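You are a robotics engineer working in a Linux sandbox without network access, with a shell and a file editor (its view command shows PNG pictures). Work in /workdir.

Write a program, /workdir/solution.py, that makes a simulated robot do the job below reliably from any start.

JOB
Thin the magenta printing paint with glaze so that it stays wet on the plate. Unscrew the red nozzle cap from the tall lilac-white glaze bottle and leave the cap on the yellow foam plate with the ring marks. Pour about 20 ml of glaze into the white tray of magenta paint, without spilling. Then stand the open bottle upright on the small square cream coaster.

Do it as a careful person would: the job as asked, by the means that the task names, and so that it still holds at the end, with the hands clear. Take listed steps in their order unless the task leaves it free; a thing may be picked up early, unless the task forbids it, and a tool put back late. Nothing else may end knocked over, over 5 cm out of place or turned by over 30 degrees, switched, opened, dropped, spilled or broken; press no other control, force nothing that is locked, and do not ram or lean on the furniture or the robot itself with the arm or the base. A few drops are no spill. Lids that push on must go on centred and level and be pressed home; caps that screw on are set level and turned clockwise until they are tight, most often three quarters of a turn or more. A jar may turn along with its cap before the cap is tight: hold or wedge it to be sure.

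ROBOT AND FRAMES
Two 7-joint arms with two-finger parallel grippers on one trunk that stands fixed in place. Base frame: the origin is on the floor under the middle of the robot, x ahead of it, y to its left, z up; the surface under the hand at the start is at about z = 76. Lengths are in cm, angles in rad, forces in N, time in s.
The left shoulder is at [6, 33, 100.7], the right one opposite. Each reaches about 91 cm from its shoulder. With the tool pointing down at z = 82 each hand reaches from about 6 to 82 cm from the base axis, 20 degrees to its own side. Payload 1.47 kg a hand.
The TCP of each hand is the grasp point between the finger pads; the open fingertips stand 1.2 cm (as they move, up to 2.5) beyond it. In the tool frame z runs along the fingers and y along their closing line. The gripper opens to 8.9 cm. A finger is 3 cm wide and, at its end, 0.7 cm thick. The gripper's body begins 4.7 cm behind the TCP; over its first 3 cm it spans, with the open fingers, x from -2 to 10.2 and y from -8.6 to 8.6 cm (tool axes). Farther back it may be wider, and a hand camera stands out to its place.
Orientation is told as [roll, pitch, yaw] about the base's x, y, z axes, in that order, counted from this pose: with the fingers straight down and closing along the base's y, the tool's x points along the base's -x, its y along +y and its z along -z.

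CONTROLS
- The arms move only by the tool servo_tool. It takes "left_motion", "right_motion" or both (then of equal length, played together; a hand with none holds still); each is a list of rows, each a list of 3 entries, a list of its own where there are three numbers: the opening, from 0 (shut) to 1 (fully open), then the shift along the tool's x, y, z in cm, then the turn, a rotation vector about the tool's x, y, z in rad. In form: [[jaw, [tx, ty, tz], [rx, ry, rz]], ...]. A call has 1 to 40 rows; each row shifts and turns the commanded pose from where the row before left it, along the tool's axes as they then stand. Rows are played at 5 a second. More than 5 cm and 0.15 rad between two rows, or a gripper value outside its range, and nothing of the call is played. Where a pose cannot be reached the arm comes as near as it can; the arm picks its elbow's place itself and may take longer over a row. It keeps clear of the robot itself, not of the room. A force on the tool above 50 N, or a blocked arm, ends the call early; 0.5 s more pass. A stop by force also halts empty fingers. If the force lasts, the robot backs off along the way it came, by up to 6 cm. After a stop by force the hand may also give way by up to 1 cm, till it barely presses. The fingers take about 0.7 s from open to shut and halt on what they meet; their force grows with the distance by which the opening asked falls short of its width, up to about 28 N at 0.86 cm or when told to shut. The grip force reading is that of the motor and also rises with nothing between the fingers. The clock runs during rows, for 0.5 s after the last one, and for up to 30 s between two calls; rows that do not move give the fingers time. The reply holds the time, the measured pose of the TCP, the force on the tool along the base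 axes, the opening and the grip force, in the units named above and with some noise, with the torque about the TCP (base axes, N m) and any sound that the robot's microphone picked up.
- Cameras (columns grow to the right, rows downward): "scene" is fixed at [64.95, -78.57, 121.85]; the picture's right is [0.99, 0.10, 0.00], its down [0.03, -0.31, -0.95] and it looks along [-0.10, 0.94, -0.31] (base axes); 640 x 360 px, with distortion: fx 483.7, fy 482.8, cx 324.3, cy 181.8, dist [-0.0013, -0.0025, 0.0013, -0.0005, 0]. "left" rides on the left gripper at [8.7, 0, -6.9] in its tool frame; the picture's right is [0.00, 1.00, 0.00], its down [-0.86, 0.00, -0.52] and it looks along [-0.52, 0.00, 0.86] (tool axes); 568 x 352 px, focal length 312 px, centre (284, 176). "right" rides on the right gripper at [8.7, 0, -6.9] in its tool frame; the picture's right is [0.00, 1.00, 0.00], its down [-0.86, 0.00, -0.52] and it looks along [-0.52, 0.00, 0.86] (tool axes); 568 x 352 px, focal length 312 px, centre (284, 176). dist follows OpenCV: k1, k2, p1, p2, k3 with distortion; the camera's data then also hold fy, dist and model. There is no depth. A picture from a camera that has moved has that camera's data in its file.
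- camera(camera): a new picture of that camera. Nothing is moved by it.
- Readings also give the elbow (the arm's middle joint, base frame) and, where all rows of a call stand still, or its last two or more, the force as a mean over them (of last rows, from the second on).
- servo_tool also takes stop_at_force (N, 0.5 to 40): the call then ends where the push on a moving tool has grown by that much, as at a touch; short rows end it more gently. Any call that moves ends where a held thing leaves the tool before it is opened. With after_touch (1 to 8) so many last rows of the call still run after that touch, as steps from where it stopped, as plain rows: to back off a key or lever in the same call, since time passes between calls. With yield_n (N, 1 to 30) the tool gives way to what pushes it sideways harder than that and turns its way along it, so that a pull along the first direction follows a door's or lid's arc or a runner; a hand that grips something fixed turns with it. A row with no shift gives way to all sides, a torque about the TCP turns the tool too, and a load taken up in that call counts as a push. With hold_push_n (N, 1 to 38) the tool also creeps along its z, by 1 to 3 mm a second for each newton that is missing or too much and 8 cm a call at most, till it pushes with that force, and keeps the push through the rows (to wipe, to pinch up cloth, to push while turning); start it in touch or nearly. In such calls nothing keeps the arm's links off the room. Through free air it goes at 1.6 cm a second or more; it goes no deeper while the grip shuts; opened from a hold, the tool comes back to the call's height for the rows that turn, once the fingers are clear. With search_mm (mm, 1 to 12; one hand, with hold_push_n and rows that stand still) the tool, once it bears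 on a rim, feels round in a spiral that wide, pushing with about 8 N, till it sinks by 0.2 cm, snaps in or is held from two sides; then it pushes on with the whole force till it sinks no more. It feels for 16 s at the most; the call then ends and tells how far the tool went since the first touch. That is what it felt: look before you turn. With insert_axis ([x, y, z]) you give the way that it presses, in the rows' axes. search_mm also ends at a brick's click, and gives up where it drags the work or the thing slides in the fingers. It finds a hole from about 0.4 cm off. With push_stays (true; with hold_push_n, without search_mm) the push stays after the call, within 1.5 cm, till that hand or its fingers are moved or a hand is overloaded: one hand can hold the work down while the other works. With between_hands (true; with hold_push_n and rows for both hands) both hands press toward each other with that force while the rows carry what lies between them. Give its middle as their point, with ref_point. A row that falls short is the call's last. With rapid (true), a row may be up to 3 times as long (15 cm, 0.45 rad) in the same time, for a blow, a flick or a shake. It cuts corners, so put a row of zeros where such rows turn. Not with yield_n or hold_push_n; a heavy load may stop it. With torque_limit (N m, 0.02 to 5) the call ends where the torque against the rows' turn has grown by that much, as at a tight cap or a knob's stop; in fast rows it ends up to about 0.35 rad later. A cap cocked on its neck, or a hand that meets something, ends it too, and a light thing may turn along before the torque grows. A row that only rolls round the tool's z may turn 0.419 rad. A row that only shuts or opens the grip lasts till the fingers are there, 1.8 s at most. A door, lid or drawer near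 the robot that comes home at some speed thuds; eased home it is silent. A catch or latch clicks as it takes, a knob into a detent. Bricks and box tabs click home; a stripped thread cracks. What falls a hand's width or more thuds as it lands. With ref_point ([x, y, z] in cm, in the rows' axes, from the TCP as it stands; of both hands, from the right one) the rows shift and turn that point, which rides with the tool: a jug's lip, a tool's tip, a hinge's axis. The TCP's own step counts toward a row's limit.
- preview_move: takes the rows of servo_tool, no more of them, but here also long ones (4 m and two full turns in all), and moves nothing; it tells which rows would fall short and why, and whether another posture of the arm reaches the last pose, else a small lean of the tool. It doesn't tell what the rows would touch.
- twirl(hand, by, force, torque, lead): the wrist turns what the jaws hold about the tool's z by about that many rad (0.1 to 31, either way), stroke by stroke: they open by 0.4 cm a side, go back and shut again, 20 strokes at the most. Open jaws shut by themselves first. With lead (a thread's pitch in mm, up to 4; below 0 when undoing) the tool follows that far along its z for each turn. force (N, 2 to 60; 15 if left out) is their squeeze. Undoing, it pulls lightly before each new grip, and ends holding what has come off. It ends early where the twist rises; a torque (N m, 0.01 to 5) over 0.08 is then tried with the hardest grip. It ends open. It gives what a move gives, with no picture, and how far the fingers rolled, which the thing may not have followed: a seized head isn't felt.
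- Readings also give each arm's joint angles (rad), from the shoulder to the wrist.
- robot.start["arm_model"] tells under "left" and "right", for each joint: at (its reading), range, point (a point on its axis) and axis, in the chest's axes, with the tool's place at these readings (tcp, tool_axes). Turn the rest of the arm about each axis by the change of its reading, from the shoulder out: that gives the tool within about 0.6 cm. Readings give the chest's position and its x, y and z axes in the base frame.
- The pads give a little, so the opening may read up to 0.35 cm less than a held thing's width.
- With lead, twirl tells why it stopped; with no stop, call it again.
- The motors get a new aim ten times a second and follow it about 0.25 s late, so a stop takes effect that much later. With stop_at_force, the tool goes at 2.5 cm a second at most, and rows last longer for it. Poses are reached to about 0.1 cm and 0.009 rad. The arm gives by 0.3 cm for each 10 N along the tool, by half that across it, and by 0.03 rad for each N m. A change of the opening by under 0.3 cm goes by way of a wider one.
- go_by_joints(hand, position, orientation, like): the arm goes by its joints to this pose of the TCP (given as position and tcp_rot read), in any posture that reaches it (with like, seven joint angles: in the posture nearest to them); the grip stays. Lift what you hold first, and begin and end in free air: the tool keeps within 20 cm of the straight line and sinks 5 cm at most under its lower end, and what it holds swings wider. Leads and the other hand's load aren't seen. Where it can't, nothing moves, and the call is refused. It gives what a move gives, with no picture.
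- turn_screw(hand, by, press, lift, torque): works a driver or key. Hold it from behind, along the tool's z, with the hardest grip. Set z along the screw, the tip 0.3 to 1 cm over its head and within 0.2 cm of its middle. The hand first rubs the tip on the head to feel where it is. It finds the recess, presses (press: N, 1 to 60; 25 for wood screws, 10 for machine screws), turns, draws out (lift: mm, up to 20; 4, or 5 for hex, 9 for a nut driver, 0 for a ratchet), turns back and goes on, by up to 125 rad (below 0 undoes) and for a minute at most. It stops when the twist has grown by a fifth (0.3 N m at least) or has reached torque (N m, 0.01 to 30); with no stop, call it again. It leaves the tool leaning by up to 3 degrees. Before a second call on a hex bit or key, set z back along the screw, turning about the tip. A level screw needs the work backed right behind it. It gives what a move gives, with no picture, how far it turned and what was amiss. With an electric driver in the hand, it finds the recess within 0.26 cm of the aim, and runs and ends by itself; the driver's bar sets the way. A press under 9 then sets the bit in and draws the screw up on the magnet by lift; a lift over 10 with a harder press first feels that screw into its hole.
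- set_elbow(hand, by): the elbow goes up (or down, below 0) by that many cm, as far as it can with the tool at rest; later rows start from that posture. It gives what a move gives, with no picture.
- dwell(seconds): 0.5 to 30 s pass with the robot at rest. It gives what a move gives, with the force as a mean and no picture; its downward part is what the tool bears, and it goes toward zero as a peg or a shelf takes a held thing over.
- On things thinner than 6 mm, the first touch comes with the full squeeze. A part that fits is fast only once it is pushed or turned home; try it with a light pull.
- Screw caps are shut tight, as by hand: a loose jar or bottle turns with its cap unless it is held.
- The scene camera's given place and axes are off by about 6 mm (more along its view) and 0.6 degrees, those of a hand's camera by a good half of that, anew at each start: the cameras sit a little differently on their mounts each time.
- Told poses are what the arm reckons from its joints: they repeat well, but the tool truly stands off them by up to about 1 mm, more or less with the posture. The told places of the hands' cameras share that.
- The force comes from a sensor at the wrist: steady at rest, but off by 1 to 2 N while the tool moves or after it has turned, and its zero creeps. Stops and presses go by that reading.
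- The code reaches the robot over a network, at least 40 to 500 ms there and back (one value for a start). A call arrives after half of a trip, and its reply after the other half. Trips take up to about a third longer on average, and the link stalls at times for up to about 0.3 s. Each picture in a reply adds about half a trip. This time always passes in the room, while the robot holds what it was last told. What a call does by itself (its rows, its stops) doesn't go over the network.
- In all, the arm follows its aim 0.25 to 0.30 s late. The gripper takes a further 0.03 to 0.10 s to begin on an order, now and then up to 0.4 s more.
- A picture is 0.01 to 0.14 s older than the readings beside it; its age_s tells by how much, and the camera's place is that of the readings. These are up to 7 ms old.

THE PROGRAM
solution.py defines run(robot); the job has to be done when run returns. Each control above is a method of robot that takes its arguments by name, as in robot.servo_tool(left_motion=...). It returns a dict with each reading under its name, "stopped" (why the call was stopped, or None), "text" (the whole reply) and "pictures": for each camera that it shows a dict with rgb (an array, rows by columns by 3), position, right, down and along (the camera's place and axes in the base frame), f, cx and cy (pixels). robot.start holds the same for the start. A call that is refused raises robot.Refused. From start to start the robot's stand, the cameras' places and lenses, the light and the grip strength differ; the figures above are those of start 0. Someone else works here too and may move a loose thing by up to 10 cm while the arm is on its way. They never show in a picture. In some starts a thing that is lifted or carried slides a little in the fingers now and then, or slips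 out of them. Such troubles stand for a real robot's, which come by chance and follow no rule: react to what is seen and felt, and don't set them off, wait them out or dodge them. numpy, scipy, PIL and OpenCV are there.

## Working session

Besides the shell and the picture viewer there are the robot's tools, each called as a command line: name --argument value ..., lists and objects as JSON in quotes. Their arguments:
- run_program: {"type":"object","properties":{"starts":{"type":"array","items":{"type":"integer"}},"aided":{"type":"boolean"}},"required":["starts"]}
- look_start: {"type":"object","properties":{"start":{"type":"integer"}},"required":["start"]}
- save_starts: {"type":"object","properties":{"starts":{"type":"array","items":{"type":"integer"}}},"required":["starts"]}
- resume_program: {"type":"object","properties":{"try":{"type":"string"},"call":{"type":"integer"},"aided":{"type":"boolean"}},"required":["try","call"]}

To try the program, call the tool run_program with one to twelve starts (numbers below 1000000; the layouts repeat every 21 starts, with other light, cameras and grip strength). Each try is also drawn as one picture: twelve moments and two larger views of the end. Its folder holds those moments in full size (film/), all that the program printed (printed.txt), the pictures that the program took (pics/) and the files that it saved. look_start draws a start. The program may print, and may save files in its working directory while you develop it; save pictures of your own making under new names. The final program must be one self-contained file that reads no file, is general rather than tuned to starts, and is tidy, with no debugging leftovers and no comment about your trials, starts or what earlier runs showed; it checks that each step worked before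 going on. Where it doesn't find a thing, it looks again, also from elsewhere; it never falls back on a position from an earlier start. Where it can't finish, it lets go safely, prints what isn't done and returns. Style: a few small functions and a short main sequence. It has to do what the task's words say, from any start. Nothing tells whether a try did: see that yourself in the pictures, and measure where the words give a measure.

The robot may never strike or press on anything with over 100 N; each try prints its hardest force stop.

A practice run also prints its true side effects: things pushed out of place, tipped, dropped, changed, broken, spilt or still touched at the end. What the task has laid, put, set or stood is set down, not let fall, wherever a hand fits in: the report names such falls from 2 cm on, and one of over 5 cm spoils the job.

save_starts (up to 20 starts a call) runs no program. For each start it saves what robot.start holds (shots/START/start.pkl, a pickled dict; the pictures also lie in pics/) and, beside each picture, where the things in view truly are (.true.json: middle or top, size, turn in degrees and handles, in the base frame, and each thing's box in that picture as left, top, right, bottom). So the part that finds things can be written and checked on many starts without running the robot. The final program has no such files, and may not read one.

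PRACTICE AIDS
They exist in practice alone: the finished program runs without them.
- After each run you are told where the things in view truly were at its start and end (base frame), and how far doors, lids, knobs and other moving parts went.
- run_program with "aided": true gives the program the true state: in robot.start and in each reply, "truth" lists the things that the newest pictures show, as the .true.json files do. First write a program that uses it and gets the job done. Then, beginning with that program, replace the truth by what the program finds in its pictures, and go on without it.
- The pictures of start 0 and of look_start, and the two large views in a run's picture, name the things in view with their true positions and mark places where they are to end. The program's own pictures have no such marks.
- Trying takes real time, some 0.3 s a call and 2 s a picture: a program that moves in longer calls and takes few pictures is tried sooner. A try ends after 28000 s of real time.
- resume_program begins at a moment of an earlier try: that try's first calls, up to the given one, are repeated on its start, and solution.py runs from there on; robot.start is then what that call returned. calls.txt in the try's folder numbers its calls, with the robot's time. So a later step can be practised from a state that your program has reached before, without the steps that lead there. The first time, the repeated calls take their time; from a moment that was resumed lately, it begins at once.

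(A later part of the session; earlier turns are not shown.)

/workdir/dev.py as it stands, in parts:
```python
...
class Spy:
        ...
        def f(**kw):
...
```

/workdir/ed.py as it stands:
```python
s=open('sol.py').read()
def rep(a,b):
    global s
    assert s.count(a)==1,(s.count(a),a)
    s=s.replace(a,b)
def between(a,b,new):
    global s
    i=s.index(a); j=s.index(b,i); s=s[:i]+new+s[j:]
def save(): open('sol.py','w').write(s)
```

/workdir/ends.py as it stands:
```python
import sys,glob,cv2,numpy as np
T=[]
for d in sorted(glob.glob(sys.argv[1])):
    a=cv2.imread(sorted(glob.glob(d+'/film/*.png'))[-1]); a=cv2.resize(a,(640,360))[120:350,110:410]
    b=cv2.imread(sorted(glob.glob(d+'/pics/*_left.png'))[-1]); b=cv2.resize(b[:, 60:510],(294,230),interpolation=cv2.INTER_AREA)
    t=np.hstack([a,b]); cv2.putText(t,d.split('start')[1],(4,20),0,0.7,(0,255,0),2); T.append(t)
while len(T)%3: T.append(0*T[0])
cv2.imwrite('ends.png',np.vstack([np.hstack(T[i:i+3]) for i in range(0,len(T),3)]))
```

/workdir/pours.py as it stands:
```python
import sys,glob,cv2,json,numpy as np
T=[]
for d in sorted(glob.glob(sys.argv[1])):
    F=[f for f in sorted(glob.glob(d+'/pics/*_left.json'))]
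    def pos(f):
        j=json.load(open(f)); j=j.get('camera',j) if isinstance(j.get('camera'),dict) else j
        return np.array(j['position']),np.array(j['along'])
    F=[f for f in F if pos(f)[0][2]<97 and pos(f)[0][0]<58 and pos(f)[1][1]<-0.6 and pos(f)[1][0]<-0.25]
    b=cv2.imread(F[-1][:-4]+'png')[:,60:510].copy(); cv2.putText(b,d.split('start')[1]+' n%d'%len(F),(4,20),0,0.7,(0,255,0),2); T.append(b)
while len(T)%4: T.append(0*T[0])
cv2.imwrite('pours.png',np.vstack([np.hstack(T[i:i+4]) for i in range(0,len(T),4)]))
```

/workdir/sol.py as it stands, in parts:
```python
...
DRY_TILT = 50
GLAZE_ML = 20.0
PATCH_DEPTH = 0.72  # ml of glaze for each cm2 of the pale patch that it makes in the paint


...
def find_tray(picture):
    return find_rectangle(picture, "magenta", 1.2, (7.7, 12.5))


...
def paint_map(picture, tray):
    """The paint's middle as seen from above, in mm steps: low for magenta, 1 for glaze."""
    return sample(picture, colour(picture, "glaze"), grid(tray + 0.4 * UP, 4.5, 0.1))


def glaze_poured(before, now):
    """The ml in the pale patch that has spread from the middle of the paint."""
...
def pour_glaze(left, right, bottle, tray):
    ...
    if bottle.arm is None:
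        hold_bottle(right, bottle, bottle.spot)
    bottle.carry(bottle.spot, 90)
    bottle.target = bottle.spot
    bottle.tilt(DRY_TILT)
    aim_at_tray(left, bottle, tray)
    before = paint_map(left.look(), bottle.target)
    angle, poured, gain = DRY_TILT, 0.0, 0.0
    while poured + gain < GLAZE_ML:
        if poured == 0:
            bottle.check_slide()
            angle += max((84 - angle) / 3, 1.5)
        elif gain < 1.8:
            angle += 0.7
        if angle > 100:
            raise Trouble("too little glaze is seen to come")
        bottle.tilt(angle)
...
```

run_program --starts '[1008,43,44]' --aided true

```text
start 1008: the program ran to its end; ended at 195 s after 172 calls; force stops 0; side effects: none; picture: runs/021_start1008/film.png
truly, at the start (base frame, cm): glaze bottle middle [87.7, 3.3, 84.7], turned -86.0 degrees; paint tray middle [40.0, -8.0, 77.0], turned -90.0 degrees; blank pulpboard coaster middle [40.0, 15.0, 76.1], turned -90.0 degrees; paint tray middle [55.5, -23.5, 77.0], turned -88.0 degrees; craft foam plate middle [58.6, -1.2, 76.3], turned -90.0 degrees
truly, at the end (base frame, cm): glaze bottle middle [39.7, 14.9, 85.0], turned -150.0 degrees; paint tray middle [40.0, -8.0, 77.0], turned -90.0 degrees; blank pulpboard coaster middle [40.0, 15.0, 76.1], turned -90.0 degrees; craft foam plate middle [58.6, -1.2, 76.3], turned -90.0 degrees; nozzle cap middle [61.9, 0.0, 78.2], turned 34.0 degrees; paint tray middle [55.5, -23.5, 77.0], turned -88.0 degrees; gel printing plate middle [61.7, 29.5, 76.6], turned -90.0 degrees
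truly, parts that move: brayer roller turns from 0 (shut) to 360 (open) degrees: 0 at the start, 0 to 0 on the way, 0 at the end
Poured about 0 ml.
REAL 596

start 43: the program ran to its end; ended at 237 s after 172 calls; force stops 0; side effects: none; picture: runs/021_start43/film.png
truly, at the start (base frame, cm): glaze bottle middle [87.7, -6.7, 84.7], turned -86.0 degrees; paint tray middle [40.0, -18.0, 77.0], turned -90.0 degrees; blank pulpboard coaster middle [40.0, 5.0, 76.1], turned -90.0 degrees; craft foam plate middle [58.6, -11.2, 76.3], turned -90.0 degrees
truly, at the end (base frame, cm): glaze bottle middle [40.8, 5.3, 85.0], turned -34.0 degrees; paint tray middle [40.0, -18.0, 77.0], turned -90.0 degrees; blank pulpboard coaster middle [40.0, 5.0, 76.1], turned -90.0 degrees; craft foam plate middle [58.6, -11.2, 76.3], turned -90.0 degrees; nozzle cap middle [61.9, -4.3, 78.2], turned 150.0 degrees; paint tray middle [55.5, -33.5, 77.0], turned -88.0 degrees; gel printing plate middle [61.7, 19.5, 76.6], turned -90.0 degrees; paper sheet middle [62.2, 49.5, 76.0], its own corners [[51.2, 63.2, 76.0], [51.7, 35.4, 76.0], [73.2, 35.7, 76.0], [72.8, 63.6, 76.0]], 100% lying open
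Poured about 0 ml.
REAL 715

start 44: the program ran to its end; ended at 209 s after 140 calls; force stops 0; side effects: none; picture: runs/021_start44/film.png
truly, at the start (base frame, cm): glaze bottle middle [87.7, -1.7, 84.7], turned -86.0 degrees; paint tray middle [40.0, -13.0, 77.0], turned -90.0 degrees; blank pulpboard coaster middle [40.0, 10.0, 76.1], turned -90.0 degrees; paint tray middle [55.5, -28.5, 77.0], turned -88.0 degrees; craft foam plate middle [58.6, -6.2, 76.3], turned -90.0 degrees; gel printing plate middle [61.7, 24.5, 76.6], turned -90.0 degrees
truly, at the end (base frame, cm): glaze bottle middle [40.2, 10.2, 85.0], turned -30.0 degrees; paint tray middle [40.0, -13.0, 77.0], turned -90.0 degrees; blank pulpboard coaster middle [40.0, 10.0, 76.1], turned -90.0 degrees; craft foam plate middle [58.6, -6.2, 76.3], turned -90.0 degrees; nozzle cap middle [61.5, 0.0, 78.2], turned 150.0 degrees; paint tray middle [55.5, -28.5, 77.0], turned -88.0 degrees; gel printing plate middle [61.7, 24.5, 76.6], turned -90.0 degrees
Poured about 0 ml.
REAL 609
```

```bash
cd /workdir && for n in 1008 43 44; do echo == $n; grep -E "find_tray|shows_coaster|find_coaster" runs/021_start$n/log.txt | tr -s ' ' | tr '\n' ';'; echo; done; cp sol.py solution.py; python3 -c "import solution"; awk 'length>120' solution.py
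```

```text
== 1008
 find_tray [39.5 -8.4 76. ]; find_tray [39.6 -8.5 76. ]; find_tray [39.4 -8.4 76. ]; find_tray [39.5 -8.6 76. ]; find_tray [39.5 -8.4 76. ]; find_tray [39.5 -8.5 76. ]; find_tray [39.5 -8.5 76. ]; find_tray [39.4 -8.4 76. ]; find_tray [39.7 -8.2 76. ]; find_coaster [39.7 14.7 76. ]; shows_coaster True; find_coaster [39.7 14.7 76. ]; shows_coaster True;
== 43
 find_tray [ 41. -18. 76.]; find_tray None; find_tray [ 41. -18.4 76. ]; find_tray [ 41.1 -18. 76. ]; find_tray [ 41.02 -17.96 76. ]; find_tray [ 41. -18. 76.]; find_tray None; find_tray [ 41.1 -18.3 76. ]; find_tray [ 40.7 -17.9 76. ]; find_coaster [40.9 5.2 76. ]; shows_coaster True; find_coaster [40.9 5.2 76. ]; shows_coaster True;
== 44
 find_tray [ 40.1 -12.8 76. ]; find_tray [ 40. -12.8 76. ]; find_tray [ 40.3 -12.9 76. ]; find_tray [ 40.2 -12.8 76. ]; find_tray [ 40.1 -12.8 76. ]; find_tray [ 40.1 -12.8 76. ]; find_tray [ 40. -12.8 76. ]; find_tray [ 40.3 -12.9 76. ]; find_tray [ 40.2 -12.4 76. ]; find_coaster [40.1 10.3 76. ]; shows_coaster True; find_coaster [40.1 10.3 76. ]; shows_coaster True;
```

run_program --starts '[63,64,65,3006,5107,8888,21027,64209,150011,333343,607080,901234]' --aided false

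```text
start 63: the program ran to its end; ended at 275 s after 187 calls; force stops 0; side effects: none; picture: runs/022_start63/film.png
truly, at the start (base frame, cm): glaze bottle middle [87.7, 3.3, 84.7], turned -86.0 degrees; paint tray middle [40.0, -8.0, 77.0], turned -90.0 degrees; blank pulpboard coaster middle [40.0, 15.0, 76.1], turned -90.0 degrees; craft foam plate middle [58.6, -1.2, 76.3], turned -90.0 degrees
truly, at the end (base frame, cm): glaze bottle middle [40.4, 15.5, 85.0], turned -155.0 degrees; paint tray middle [40.0, -8.0, 77.0], turned -90.0 degrees; blank pulpboard coaster middle [40.0, 15.0, 76.1], turned -90.0 degrees; craft foam plate middle [58.6, -1.2, 76.3], turned -90.0 degrees; nozzle cap middle [61.5, 3.7, 78.2], turned 34.0 degrees; paint tray middle [55.5, -23.5, 77.0], turned -88.0 degrees; gel printing plate middle [61.7, 29.5, 76.6], turned -90.0 degrees
truly, parts that move: brayer roller turns from 0 (shut) to 360 (open) degrees: 0 at the start, 0 to 0 on the way, 0 at the end
Poured about 21 ml.

start 64: the program ran to its end; ended at 216 s after 136 calls; force stops 0; side effects: none; picture: runs/022_start64/film.png
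truly, at the start (base frame, cm): glaze bottle middle [87.7, -6.7, 84.7], turned -86.0 degrees; paint tray middle [40.0, -18.0, 77.0], turned -90.0 degrees; blank pulpboard coaster middle [40.0, 5.0, 76.1], turned -90.0 degrees; paint tray middle [55.5, -33.5, 77.0], turned -88.0 degrees; craft foam plate middle [58.6, -11.2, 76.3], turned -90.0 degrees
truly, at the end (base frame, cm): glaze bottle middle [41.0, 4.9, 85.0], turned -26.0 degrees; paint tray middle [40.0, -18.0, 77.0], turned -90.0 degrees; blank pulpboard coaster middle [40.0, 5.0, 76.1], turned -90.0 degrees; craft foam plate middle [58.6, -11.2, 76.3], turned -90.0 degrees; nozzle cap middle [61.7, -4.3, 78.2], turned 154.0 degrees; paint tray middle [55.5, -33.5, 77.0], turned -88.0 degrees; gel printing plate middle [61.7, 19.5, 76.6], turned -90.0 degrees; paper sheet middle [62.2, 49.5, 76.0], its own corners [[51.2, 63.2, 76.0], [51.7, 35.4, 76.0], [73.2, 35.7, 76.0], [72.8, 63.6, 76.0]], 100% lying open
Poured about 19 ml.

start 65: the program ran to its end; ended at 159 s after 139 calls; force stops 0; side effects: none; picture: runs/022_start65/film.png
truly, at the start (base frame, cm): glaze bottle middle [87.7, -1.7, 84.7], turned -86.0 degrees; paint tray middle [40.0, -13.0, 77.0], turned -90.0 degrees; blank pulpboard coaster middle [40.0, 10.0, 76.1], turned -90.0 degrees; paint tray middle [55.5, -28.5, 77.0], turned -88.0 degrees; gel printing plate middle [61.7, 24.5, 76.6], turned -90.0 degrees; craft foam plate middle [58.6, -6.2, 76.3], turned -90.0 degrees
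truly, at the end (base frame, cm): glaze bottle middle [40.1, 10.0, 85.0], turned -30.0 degrees; paint tray middle [40.0, -13.0, 77.0], turned -90.0 degrees; blank pulpboard coaster middle [40.0, 10.0, 76.1], turned -90.0 degrees; craft foam plate middle [58.6, -6.2, 76.3], turned -90.0 degrees; nozzle cap middle [62.0, -2.7, 78.2], turned 153.0 degrees; paint tray middle [55.5, -28.5, 77.0], turned -88.0 degrees; gel printing plate middle [61.7, 24.5, 76.6], turned -90.0 degrees
Poured about 21 ml.

start 3006: the program ran to its end; ended at 165 s after 142 calls; force stops 0; side effects: none; picture: runs/022_start3006/film.png
truly, at the start (base frame, cm): glaze bottle middle [87.7, 3.3, 84.7], turned -86.0 degrees; paint tray middle [40.0, -8.0, 77.0], turned -90.0 degrees; blank pulpboard coaster middle [40.0, 15.0, 76.1], turned -90.0 degrees; gel printing plate middle [61.7, 29.5, 76.6], turned -90.0 degrees; craft foam plate middle [58.6, -1.2, 76.3], turned -90.0 degrees
truly, at the end (base frame, cm): glaze bottle middle [39.9, 14.6, 85.0], turned -151.0 degrees; paint tray middle [40.0, -8.0, 77.0], turned -90.0 degrees; blank pulpboard coaster middle [40.0, 15.0, 76.1], turned -90.0 degrees; craft foam plate middle [58.6, -1.2, 76.3], turned -90.0 degrees; nozzle cap middle [61.9, -0.4, 78.2], turned 31.0 degrees; paint tray middle [55.5, -23.5, 77.0], turned -88.0 degrees; gel printing plate middle [61.7, 29.5, 76.6], turned -90.0 degrees
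truly, parts that move: brayer roller turns from 0 (shut) to 360 (open) degrees: 0 at the start, 0 to 0 on the way, 0 at the end
Poured about 21 ml.

start 5107: the program ran to its end; ended at 165 s after 156 calls; force stops 0; side effects: none; picture: runs/022_start5107/film.png
truly, at the start (base frame, cm): glaze bottle middle [87.7, -6.7, 84.7], turned -86.0 degrees; paint tray middle [40.0, -18.0, 77.0], turned -90.0 degrees; blank pulpboard coaster middle [40.0, 5.0, 76.1], turned -90.0 degrees; craft foam plate middle [58.6, -11.2, 76.3], turned -90.0 degrees; paint tray middle [55.5, -33.5, 77.0], turned -88.0 degrees
truly, at the end (base frame, cm): glaze bottle middle [39.2, 4.7, 85.0], turned -36.0 degrees; paint tray middle [40.0, -18.0, 77.0], turned -90.0 degrees; blank pulpboard coaster middle [40.0, 5.0, 76.1], turned -90.0 degrees; craft foam plate middle [58.6, -11.2, 76.3], turned -90.0 degrees; nozzle cap middle [61.9, -6.2, 78.2], turned 148.0 degrees; paint tray middle [55.5, -33.5, 77.0], turned -88.0 degrees; gel printing plate middle [61.7, 19.5, 76.6], turned -90.0 degrees; paper sheet middle [62.2, 49.5, 76.0], its own corners [[51.2, 63.2, 76.0], [51.7, 35.4, 76.0], [73.2, 35.7, 76.0], [72.8, 63.6, 76.0]], 100% lying open
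Poured about 20 ml.

start 8888: the program ran to its end; ended at 180 s after 135 calls; force stops 0; side effects: none; picture: runs/022_start8888/film.png
truly, at the start (base frame, cm): glaze bottle middle [87.7, -1.7, 84.7], turned -86.0 degrees; paint tray middle [40.0, -13.0, 77.0], turned -90.0 degrees; blank pulpboard coaster middle [40.0, 10.0, 76.1], turned -90.0 degrees; craft foam plate middle [58.6, -6.2, 76.3], turned -90.0 degrees; paint tray middle [55.5, -28.5, 77.0], turned -88.0 degrees
truly, at the end (base frame, cm): glaze bottle middle [40.5, 10.2, 85.0], turned -32.0 degrees; paint tray middle [40.0, -13.0, 77.0], turned -90.0 degrees; blank pulpboard coaster middle [40.0, 10.0, 76.1], turned -90.0 degrees; craft foam plate middle [58.6, -6.2, 76.3], turned -90.0 degrees; nozzle cap middle [61.3, 0.1, 78.2], turned 154.0 degrees; paint tray middle [55.5, -28.5, 77.0], turned -88.0 degrees; gel printing plate middle [61.7, 24.5, 76.6], turned -90.0 degrees
Poured about 19 ml.

start 21027: the program ran to its end; ended at 215 s after 146 calls; force stops 0; side effects: none; picture: runs/022_start21027/film.png
truly, at the start (base frame, cm): glaze bottle middle [87.7, 3.3, 84.7], turned -86.0 degrees; paint tray middle [40.0, -8.0, 77.0], turned -90.0 degrees; blank pulpboard coaster middle [40.0, 15.0, 76.1], turned -90.0 degrees; paint tray middle [55.5, -23.5, 77.0], turned -88.0 degrees; craft foam plate middle [58.6, -1.2, 76.3], turned -90.0 degrees; gel printing plate middle [61.7, 29.5, 76.6], turned -90.0 degrees
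truly, at the end (base frame, cm): glaze bottle middle [39.8, 16.0, 85.0], turned -155.0 degrees; paint tray middle [40.0, -8.0, 77.0], turned -90.0 degrees; blank pulpboard coaster middle [40.0, 15.0, 76.1], turned -90.0 degrees; craft foam plate middle [58.6, -1.2, 76.3], turned -90.0 degrees; nozzle cap middle [61.7, 3.8, 78.2], turned 32.0 degrees; paint tray middle [55.5, -23.5, 77.0], turned -88.0 degrees; gel printing plate middle [61.7, 29.5, 76.6], turned -90.0 degrees
Poured about 20 ml.

start 64209: the program ran to its end; ended at 166 s after 137 calls; force stops 0; side effects: none; picture: runs/022_start64209/film.png
truly, at the start (base frame, cm): glaze bottle middle [87.7, -1.7, 84.7], turned -86.0 degrees; paint tray middle [40.0, -13.0, 77.0], turned -90.0 degrees; blank pulpboard coaster middle [40.0, 10.0, 76.1], turned -90.0 degrees; craft foam plate middle [58.6, -6.2, 76.3], turned -90.0 degrees; paint tray middle [55.5, -28.5, 77.0], turned -88.0 degrees
truly, at the end (base frame, cm): glaze bottle middle [40.6, 9.9, 85.0], turned -31.0 degrees; paint tray middle [40.0, -13.0, 77.0], turned -90.0 degrees; blank pulpboard coaster middle [40.0, 10.0, 76.1], turned -90.0 degrees; craft foam plate middle [58.6, -6.2, 76.3], turned -90.0 degrees; nozzle cap middle [61.5, 0.2, 78.2], turned 149.0 degrees; paint tray middle [55.5, -28.5, 77.0], turned -88.0 degrees; gel printing plate middle [61.7, 24.5, 76.6], turned -90.0 degrees
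Poured about 19 ml.

start 150011: the program ran to its end; ended at 168 s after 137 calls; force stops 0; side effects: none; picture: runs/022_start150011/film.png
truly, at the start (base frame, cm): glaze bottle middle [87.7, -1.7, 84.7], turned -86.0 degrees; paint tray middle [40.0, -13.0, 77.0], turned -90.0 degrees; blank pulpboard coaster middle [40.0, 10.0, 76.1], turned -90.0 degrees; paint tray middle [55.5, -28.5, 77.0], turned -88.0 degrees; craft foam plate middle [58.6, -6.2, 76.3], turned -90.0 degrees
truly, at the end (base frame, cm): glaze bottle middle [40.5, 9.8, 85.0], turned -35.0 degrees; paint tray middle [40.0, -13.0, 77.0], turned -90.0 degrees; blank pulpboard coaster middle [40.0, 10.0, 76.1], turned -90.0 degrees; craft foam plate middle [58.6, -6.2, 76.3], turned -90.0 degrees; nozzle cap middle [61.6, -2.7, 78.2], turned 154.0 degrees; paint tray middle [55.5, -28.5, 77.0], turned -88.0 degrees; gel printing plate middle [61.7, 24.5, 76.6], turned -90.0 degrees
Poured about 20 ml.

start 333343: the program ran to its end; ended at 161 s after 135 calls; force stops 0; side effects: none; picture: runs/022_start333343/film.png
truly, at the start (base frame, cm): glaze bottle middle [87.7, -1.7, 84.7], turned -86.0 degrees; paint tray middle [40.0, -13.0, 77.0], turned -90.0 degrees; blank pulpboard coaster middle [40.0, 10.0, 76.1], turned -90.0 degrees; gel printing plate middle [61.7, 24.5, 76.6], turned -90.0 degrees; paint tray middle [55.5, -28.5, 77.0], turned -88.0 degrees; craft foam plate middle [58.6, -6.2, 76.3], turned -90.0 degrees
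truly, at the end (base frame, cm): glaze bottle middle [40.1, 9.8, 85.0], turned -31.0 degrees; paint tray middle [40.0, -13.0, 77.0], turned -90.0 degrees; blank pulpboard coaster middle [40.0, 10.0, 76.1], turned -90.0 degrees; craft foam plate middle [58.6, -6.2, 76.3], turned -90.0 degrees; nozzle cap middle [61.8, -0.1, 78.2], turned 149.0 degrees; paint tray middle [55.5, -28.5, 77.0], turned -88.0 degrees; gel printing plate middle [61.7, 24.5, 76.6], turned -90.0 degrees
Poured about 17 ml.

start 607080: the program ran to its end; ended at 202 s after 141 calls; force stops 0; side effects: none; picture: runs/022_start607080/film.png
truly, at the start (base frame, cm): glaze bottle middle [87.7, -1.7, 84.7], turned -86.0 degrees; paint tray middle [40.0, -13.0, 77.0], turned -90.0 degrees; blank pulpboard coaster middle [40.0, 10.0, 76.1], turned -90.0 degrees; paint tray middle [55.5, -28.5, 77.0], turned -88.0 degrees; craft foam plate middle [58.6, -6.2, 76.3], turned -90.0 degrees
truly, at the end (base frame, cm): glaze bottle middle [39.9, 10.2, 85.0], turned -29.0 degrees; paint tray middle [40.0, -13.0, 77.0], turned -90.0 degrees; blank pulpboard coaster middle [40.0, 10.0, 76.1], turned -90.0 degrees; craft foam plate middle [58.6, -6.2, 76.3], turned -90.0 degrees; nozzle cap middle [61.7, -2.5, 78.2], turned 154.0 degrees; paint tray middle [55.5, -28.5, 77.0], turned -88.0 degrees; gel printing plate middle [61.7, 24.5, 76.6], turned -90.0 degrees
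Poured about 22 ml.

start 901234: the program ran to its end; ended at 151 s after 137 calls; force stops 0; side effects: none; picture: runs/022_start901234/film.png
truly, at the start (base frame, cm): glaze bottle middle [87.7, -1.7, 84.7], turned -86.0 degrees; paint tray middle [40.0, -13.0, 77.0], turned -90.0 degrees; blank pulpboard coaster middle [40.0, 10.0, 76.1], turned -90.0 degrees; paint tray middle [55.5, -28.5, 77.0], turned -88.0 degrees; craft foam plate middle [58.6, -6.2, 76.3], turned -90.0 degrees; gel printing plate middle [61.7, 24.5, 76.6], turned -90.0 degrees
truly, at the end (base frame, cm): glaze bottle middle [40.2, 10.0, 85.0], turned -31.0 degrees; paint tray middle [40.0, -13.0, 77.0], turned -90.0 degrees; blank pulpboard coaster middle [40.0, 10.0, 76.1], turned -90.0 degrees; craft foam plate middle [58.6, -6.2, 76.3], turned -90.0 degrees; nozzle cap middle [61.4, 0.0, 78.2], turned 150.0 degrees; paint tray middle [55.5, -28.5, 77.0], turned -88.0 degrees; gel printing plate middle [61.7, 24.5, 76.6], turned -90.0 degrees
Poured about 21 ml.
```

```bash
cd /workdir && python3 ends.py 'runs/022_*'; python3 pours.py 'runs/022_*'; cat > tr2.py <<'E'
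import sys,glob,json,cv2,numpy as np
from sol import *
def load(f):
    j=json.load(open(f)); p={k:np.array(v) if isinstance(v,list) else v for k,v in j.items()}
    p['rgb']=cv2.imread(f[:-4]+'png')[...,::-1]; return p
for d in sorted(glob.glob(sys.argv[1])):
    P=[load(f) for f in sorted(glob.glob(d+'/pics/*_left.json'))]
    P=[p for p in P if p['position'][2]<97 and p['position'][0]<58 and p['along'][1]<-0.6 and p['along'][0]<-0.25]
    if not P: continue
    P=[p for p in P if np.linalg.norm(p['position']-P[-1]['position'])<1]
    t=find_tray(P[0]); b=paint_map(P[1],t)
    print(d,[round(glaze_poured(b,paint_map(p,t)),1) for p in P[2:]])
E
python3 tr2.py 'runs/02[02]_*'
```

```text
runs/020_start123456 [0.0, 0.0, 0.0, 0.0, 0.0, 0.3, 1.2, 2.5, 4.9, 7.8, 10.8, 13.9, 16.6, 18.2, 19.9, 21.4]
runs/020_start2311 [0.0, 0.0, 0.0, 0.0, 0.0, 0.8, 2.3, 4.2, 6.8, 10.0, 12.6, 16.2, 18.2, 19.4]
runs/020_start250007 [0.0, 0.0, 0.0, 0.0, 0.0, 0.7, 2.2, 3.9, 5.8, 10.6, 14.3, 18.2, 21.1]
runs/020_start314159 [0.0, 0.0, 0.0, 0.0, 0.0, 1.5, 3.4, 5.0, 8.3, 12.8, 15.6, 18.4, 20.7]
runs/020_start40517 [0.0, 0.0, 0.0, 0.0, 0.0, 1.2, 2.7, 5.0, 7.2, 12.0, 15.7, 18.5, 20.3]
runs/020_start480012 [0.0, 0.0, 0.0, 0.0, 0.0, 0.8, 1.8, 3.5, 5.9, 9.4, 12.9, 15.9, 17.8, 19.8, 21.5]
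runs/020_start555555 [0.0, 0.0, 0.0, 0.0, 0.0, 0.6, 1.7, 2.9, 6.0, 9.8, 13.2, 16.4, 18.3, 21.6]
runs/020_start690021 [0.0, 0.0, 0.0, 0.0, 0.0, 1.0, 2.4, 5.1, 9.0, 13.2, 16.8, 18.7]
runs/020_start77703 [0.0, 0.0, 0.0, 0.0, 0.0, 0.6, 1.4, 3.6, 5.4, 7.9, 11.3, 14.4, 18.4, 21.2]
runs/020_start812345 [0.0, 0.0, 0.0, 0.0, 0.0, 0.5, 2.5, 3.9, 5.6, 7.5, 12.4, 16.9, 19.4]
runs/020_start999983 [0.0, 0.0, 0.0, 0.0, 0.0, 2.9, 4.8, 5.9, 7.4, 10.6, 15.3, 17.8, 20.1]
runs/022_start150011 [0.0, 0.0, 0.0, 0.0, 0.0, 1.4, 3.5, 5.2, 7.5, 11.0, 14.9, 18.2, 19.5]
runs/022_start21027 [0.0, 0.0, 0.0, 0.0, 0.0, 1.7, 3.6, 5.7, 7.7, 10.5, 13.4, 15.6, 17.3, 19.4, 20.2]
runs/022_start3006 [0.0, 0.0, 0.0, 0.0, 0.0, 1.3, 2.7, 5.7, 9.2, 13.0, 16.5, 18.9, 20.7]
runs/022_start333343 [0.0, 0.0, 0.0, 0.0, 0.0, 1.0, 2.2, 4.2, 6.9, 9.9, 15.0, 17.0]
runs/022_start5107 [0.0, 0.0, 0.0, 0.0, 0.0, 1.2, 2.3, 4.5, 7.3, 10.5, 13.3, 15.2, 17.4, 18.7, 20.3]
runs/022_start607080 [0.0, 0.0, 0.0, 0.0, 0.0, 1.9, 3.5, 5.7, 7.7, 10.4, 13.3, 16.0, 17.7, 19.6, 22.2]
runs/022_start63 [0.0, 0.0, 0.0, 0.0, 0.0, 2.5, 3.6, 4.9, 8.6, 13.3, 18.1, 20.6]
runs/022_start64 [0.0, 0.0, 0.0, 0.0, 0.2, 1.7, 2.7, 4.8, 7.2, 10.0, 13.2, 16.8, 18.5]
runs/022_start64209 [0.0, 0.0, 0.0, 0.0, 0.0, 1.0, 2.4, 4.6, 8.4, 11.7, 14.8, 17.7, 19.0]
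runs/022_start65 [0.0, 0.0, 0.0, 0.0, 0.0, 0.8, 2.1, 4.2, 8.1, 10.6, 14.5, 16.6, 19.1, 21.1]
runs/022_start8888 [0.0, 0.0, 0.0, 0.0, 0.0, 2.3, 3.7, 4.8, 7.5, 12.1, 16.9, 19.4]
runs/022_start901234 [0.0, 0.0, 0.0, 0.0, 0.0, 1.0, 2.4, 4.1, 7.0, 10.8, 14.7, 17.9, 20.7]
```

View /workdir/pours.png

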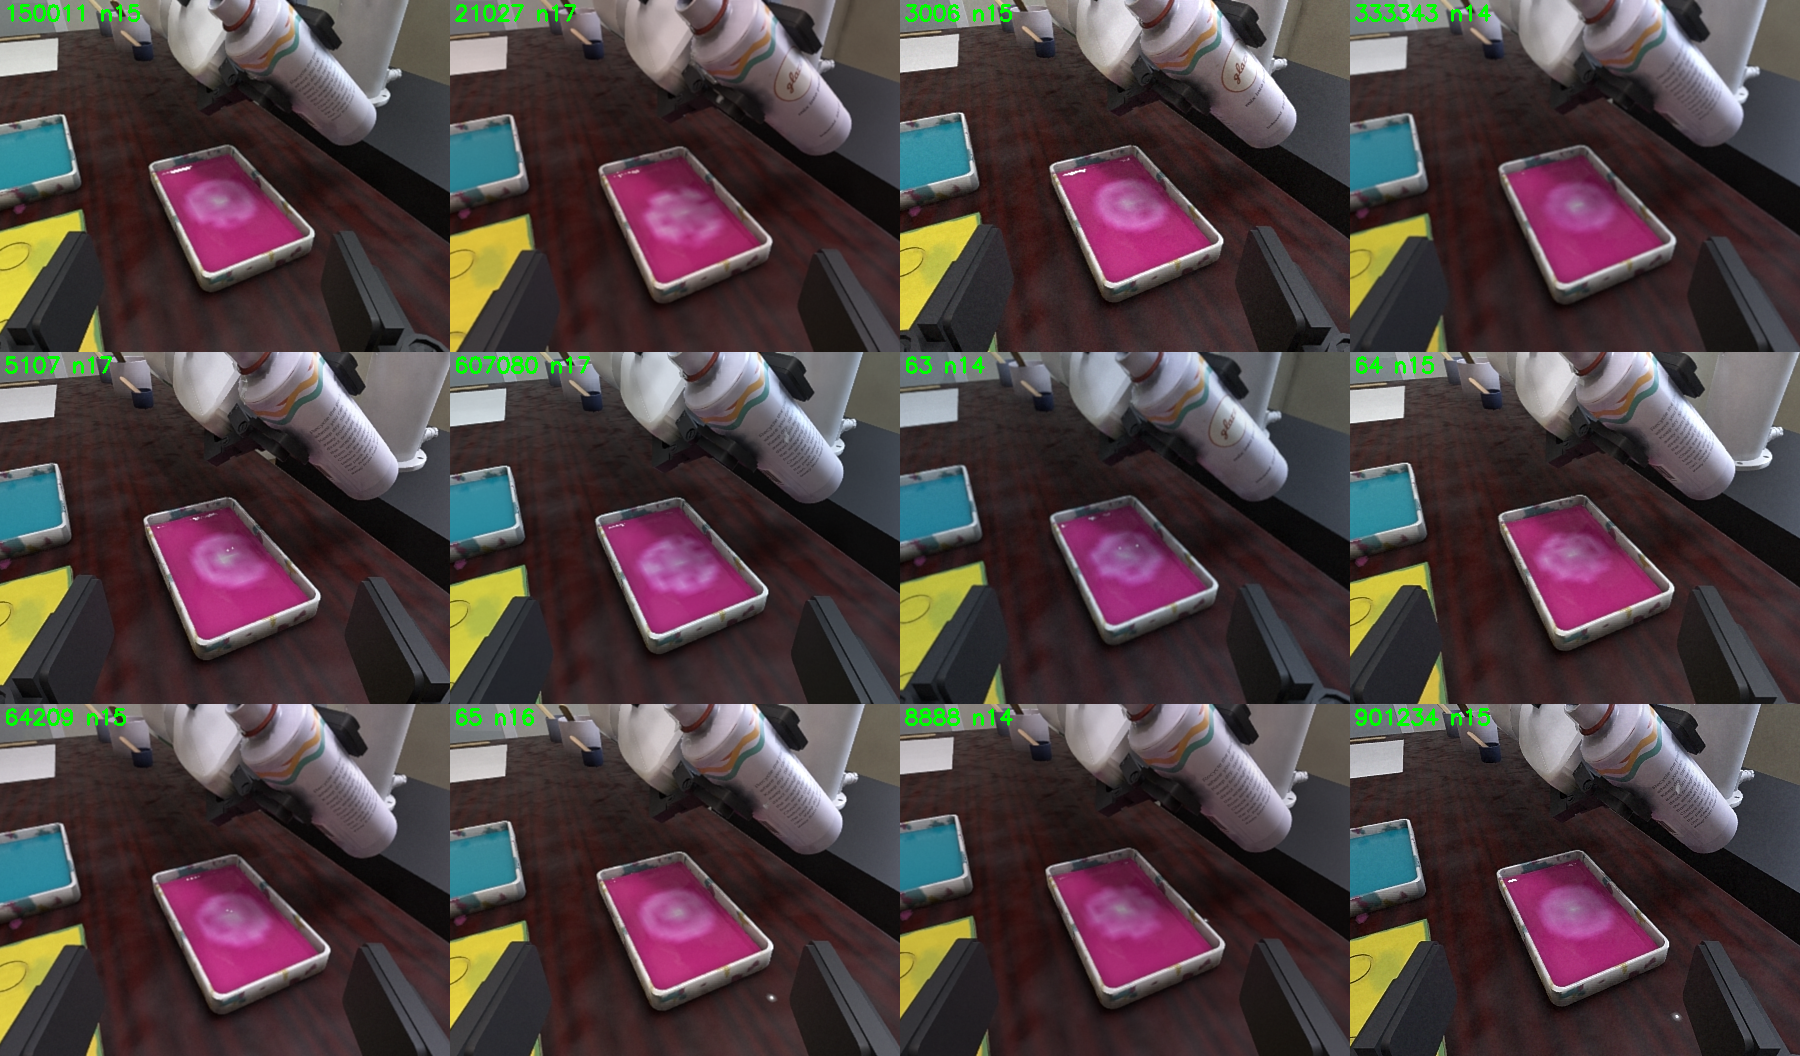

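View /workdir/ends.png

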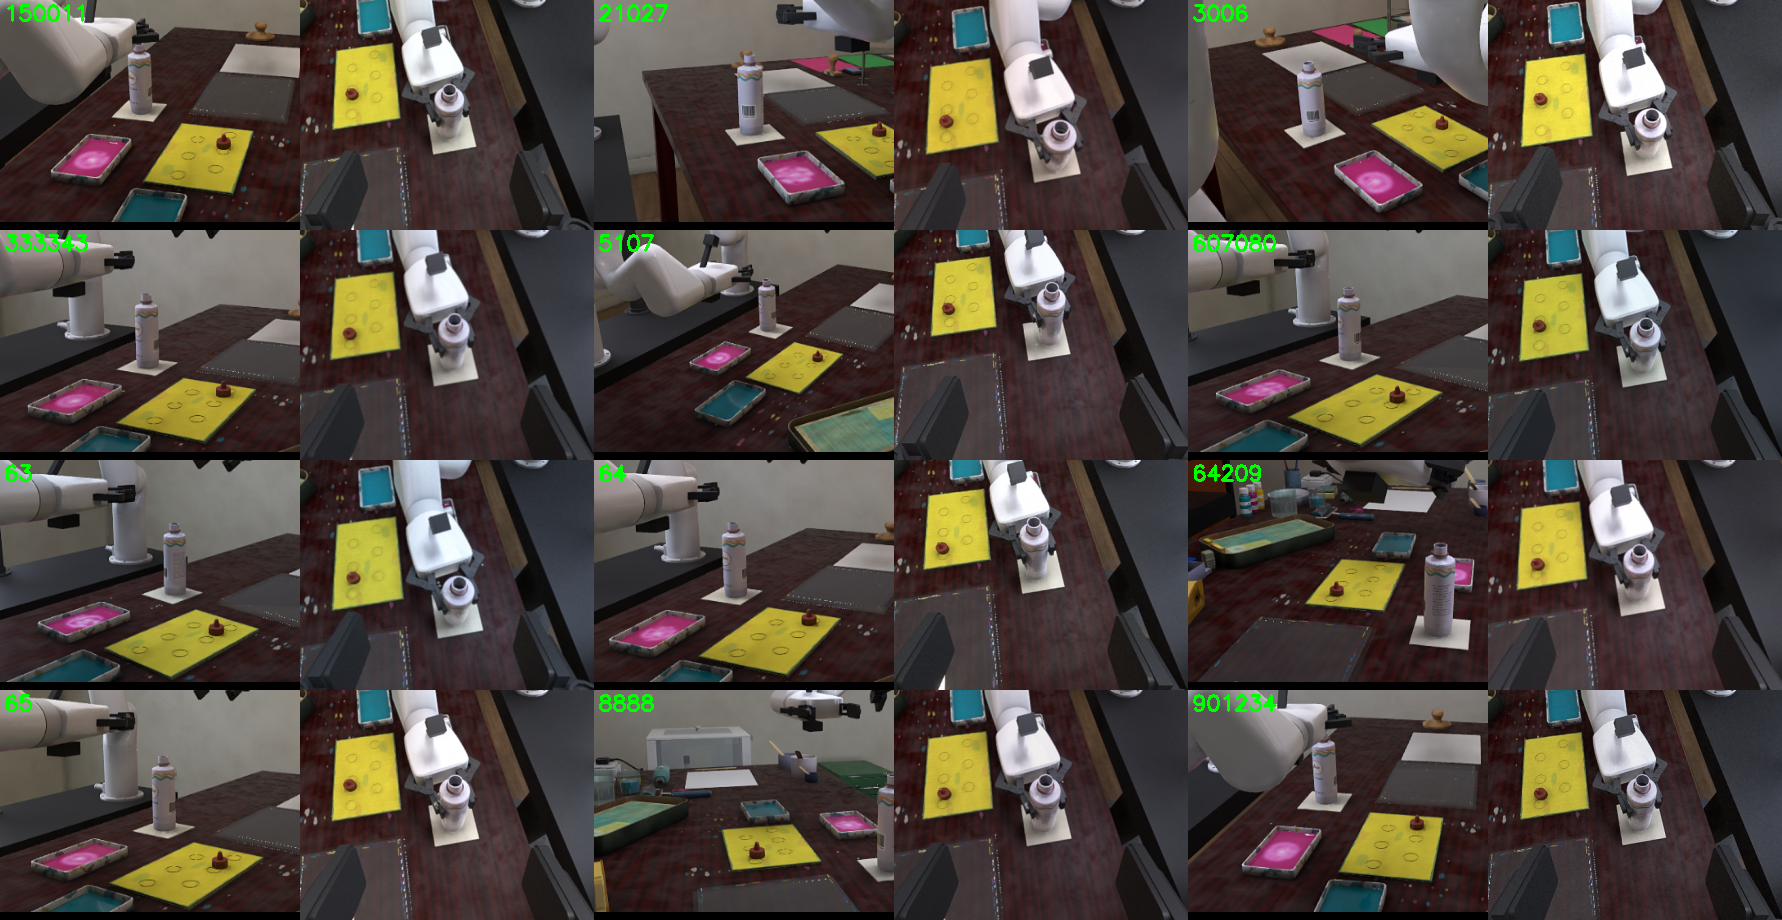

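```bash
cd /workdir && cp sol.py sol_v3.py && python3 - <<'E'
from ed import *
rep("while poured + gain < GLAZE_ML:","while poured + gain / 2 + AFTERFLOW_ML < GLAZE_ML:")
rep("GLAZE_ML = 20.0\n","GLAZE_ML = 20.0\nAFTERFLOW_ML = 1.5  # what still comes while the bottle is tilted back\n")
save()
E
cp sol.py solution.py; python3 -c "import solution"
cat > hp.py <<'E'
import sys,glob,cv2,json,numpy as np
T=[]
for d,lo,hi in zip(sys.argv[1::3],sys.argv[2::3],sys.argv[3::3]):
    for f in sorted(glob.glob(d+'/pics/*.png')):
        n=int(f.split('/')[-1][:3])
        if int(lo)<=n<=int(hi):
            p=json.load(open(f[:-3]+'json'))['position']
            b=cv2.resize(cv2.imread(f)[:,160:410],(125,176),interpolation=cv2.INTER_AREA)
            cv2.putText(b,'%d%s z%.1f'%(n,f.split('_')[-1][0],p[2]),(2,12),0,0.42,(0,255,0),1); T.append(b)
    while len(T)%14: T.append(0*T[0])
cv2.imwrite('hp.png',np.vstack([np.hstack(T[i:i+14]) for i in range(0,len(T),14)]))
E
python3 hp.py runs/022_start63 8 115 runs/022_start5107 8 75
```

```text
(no output)
```

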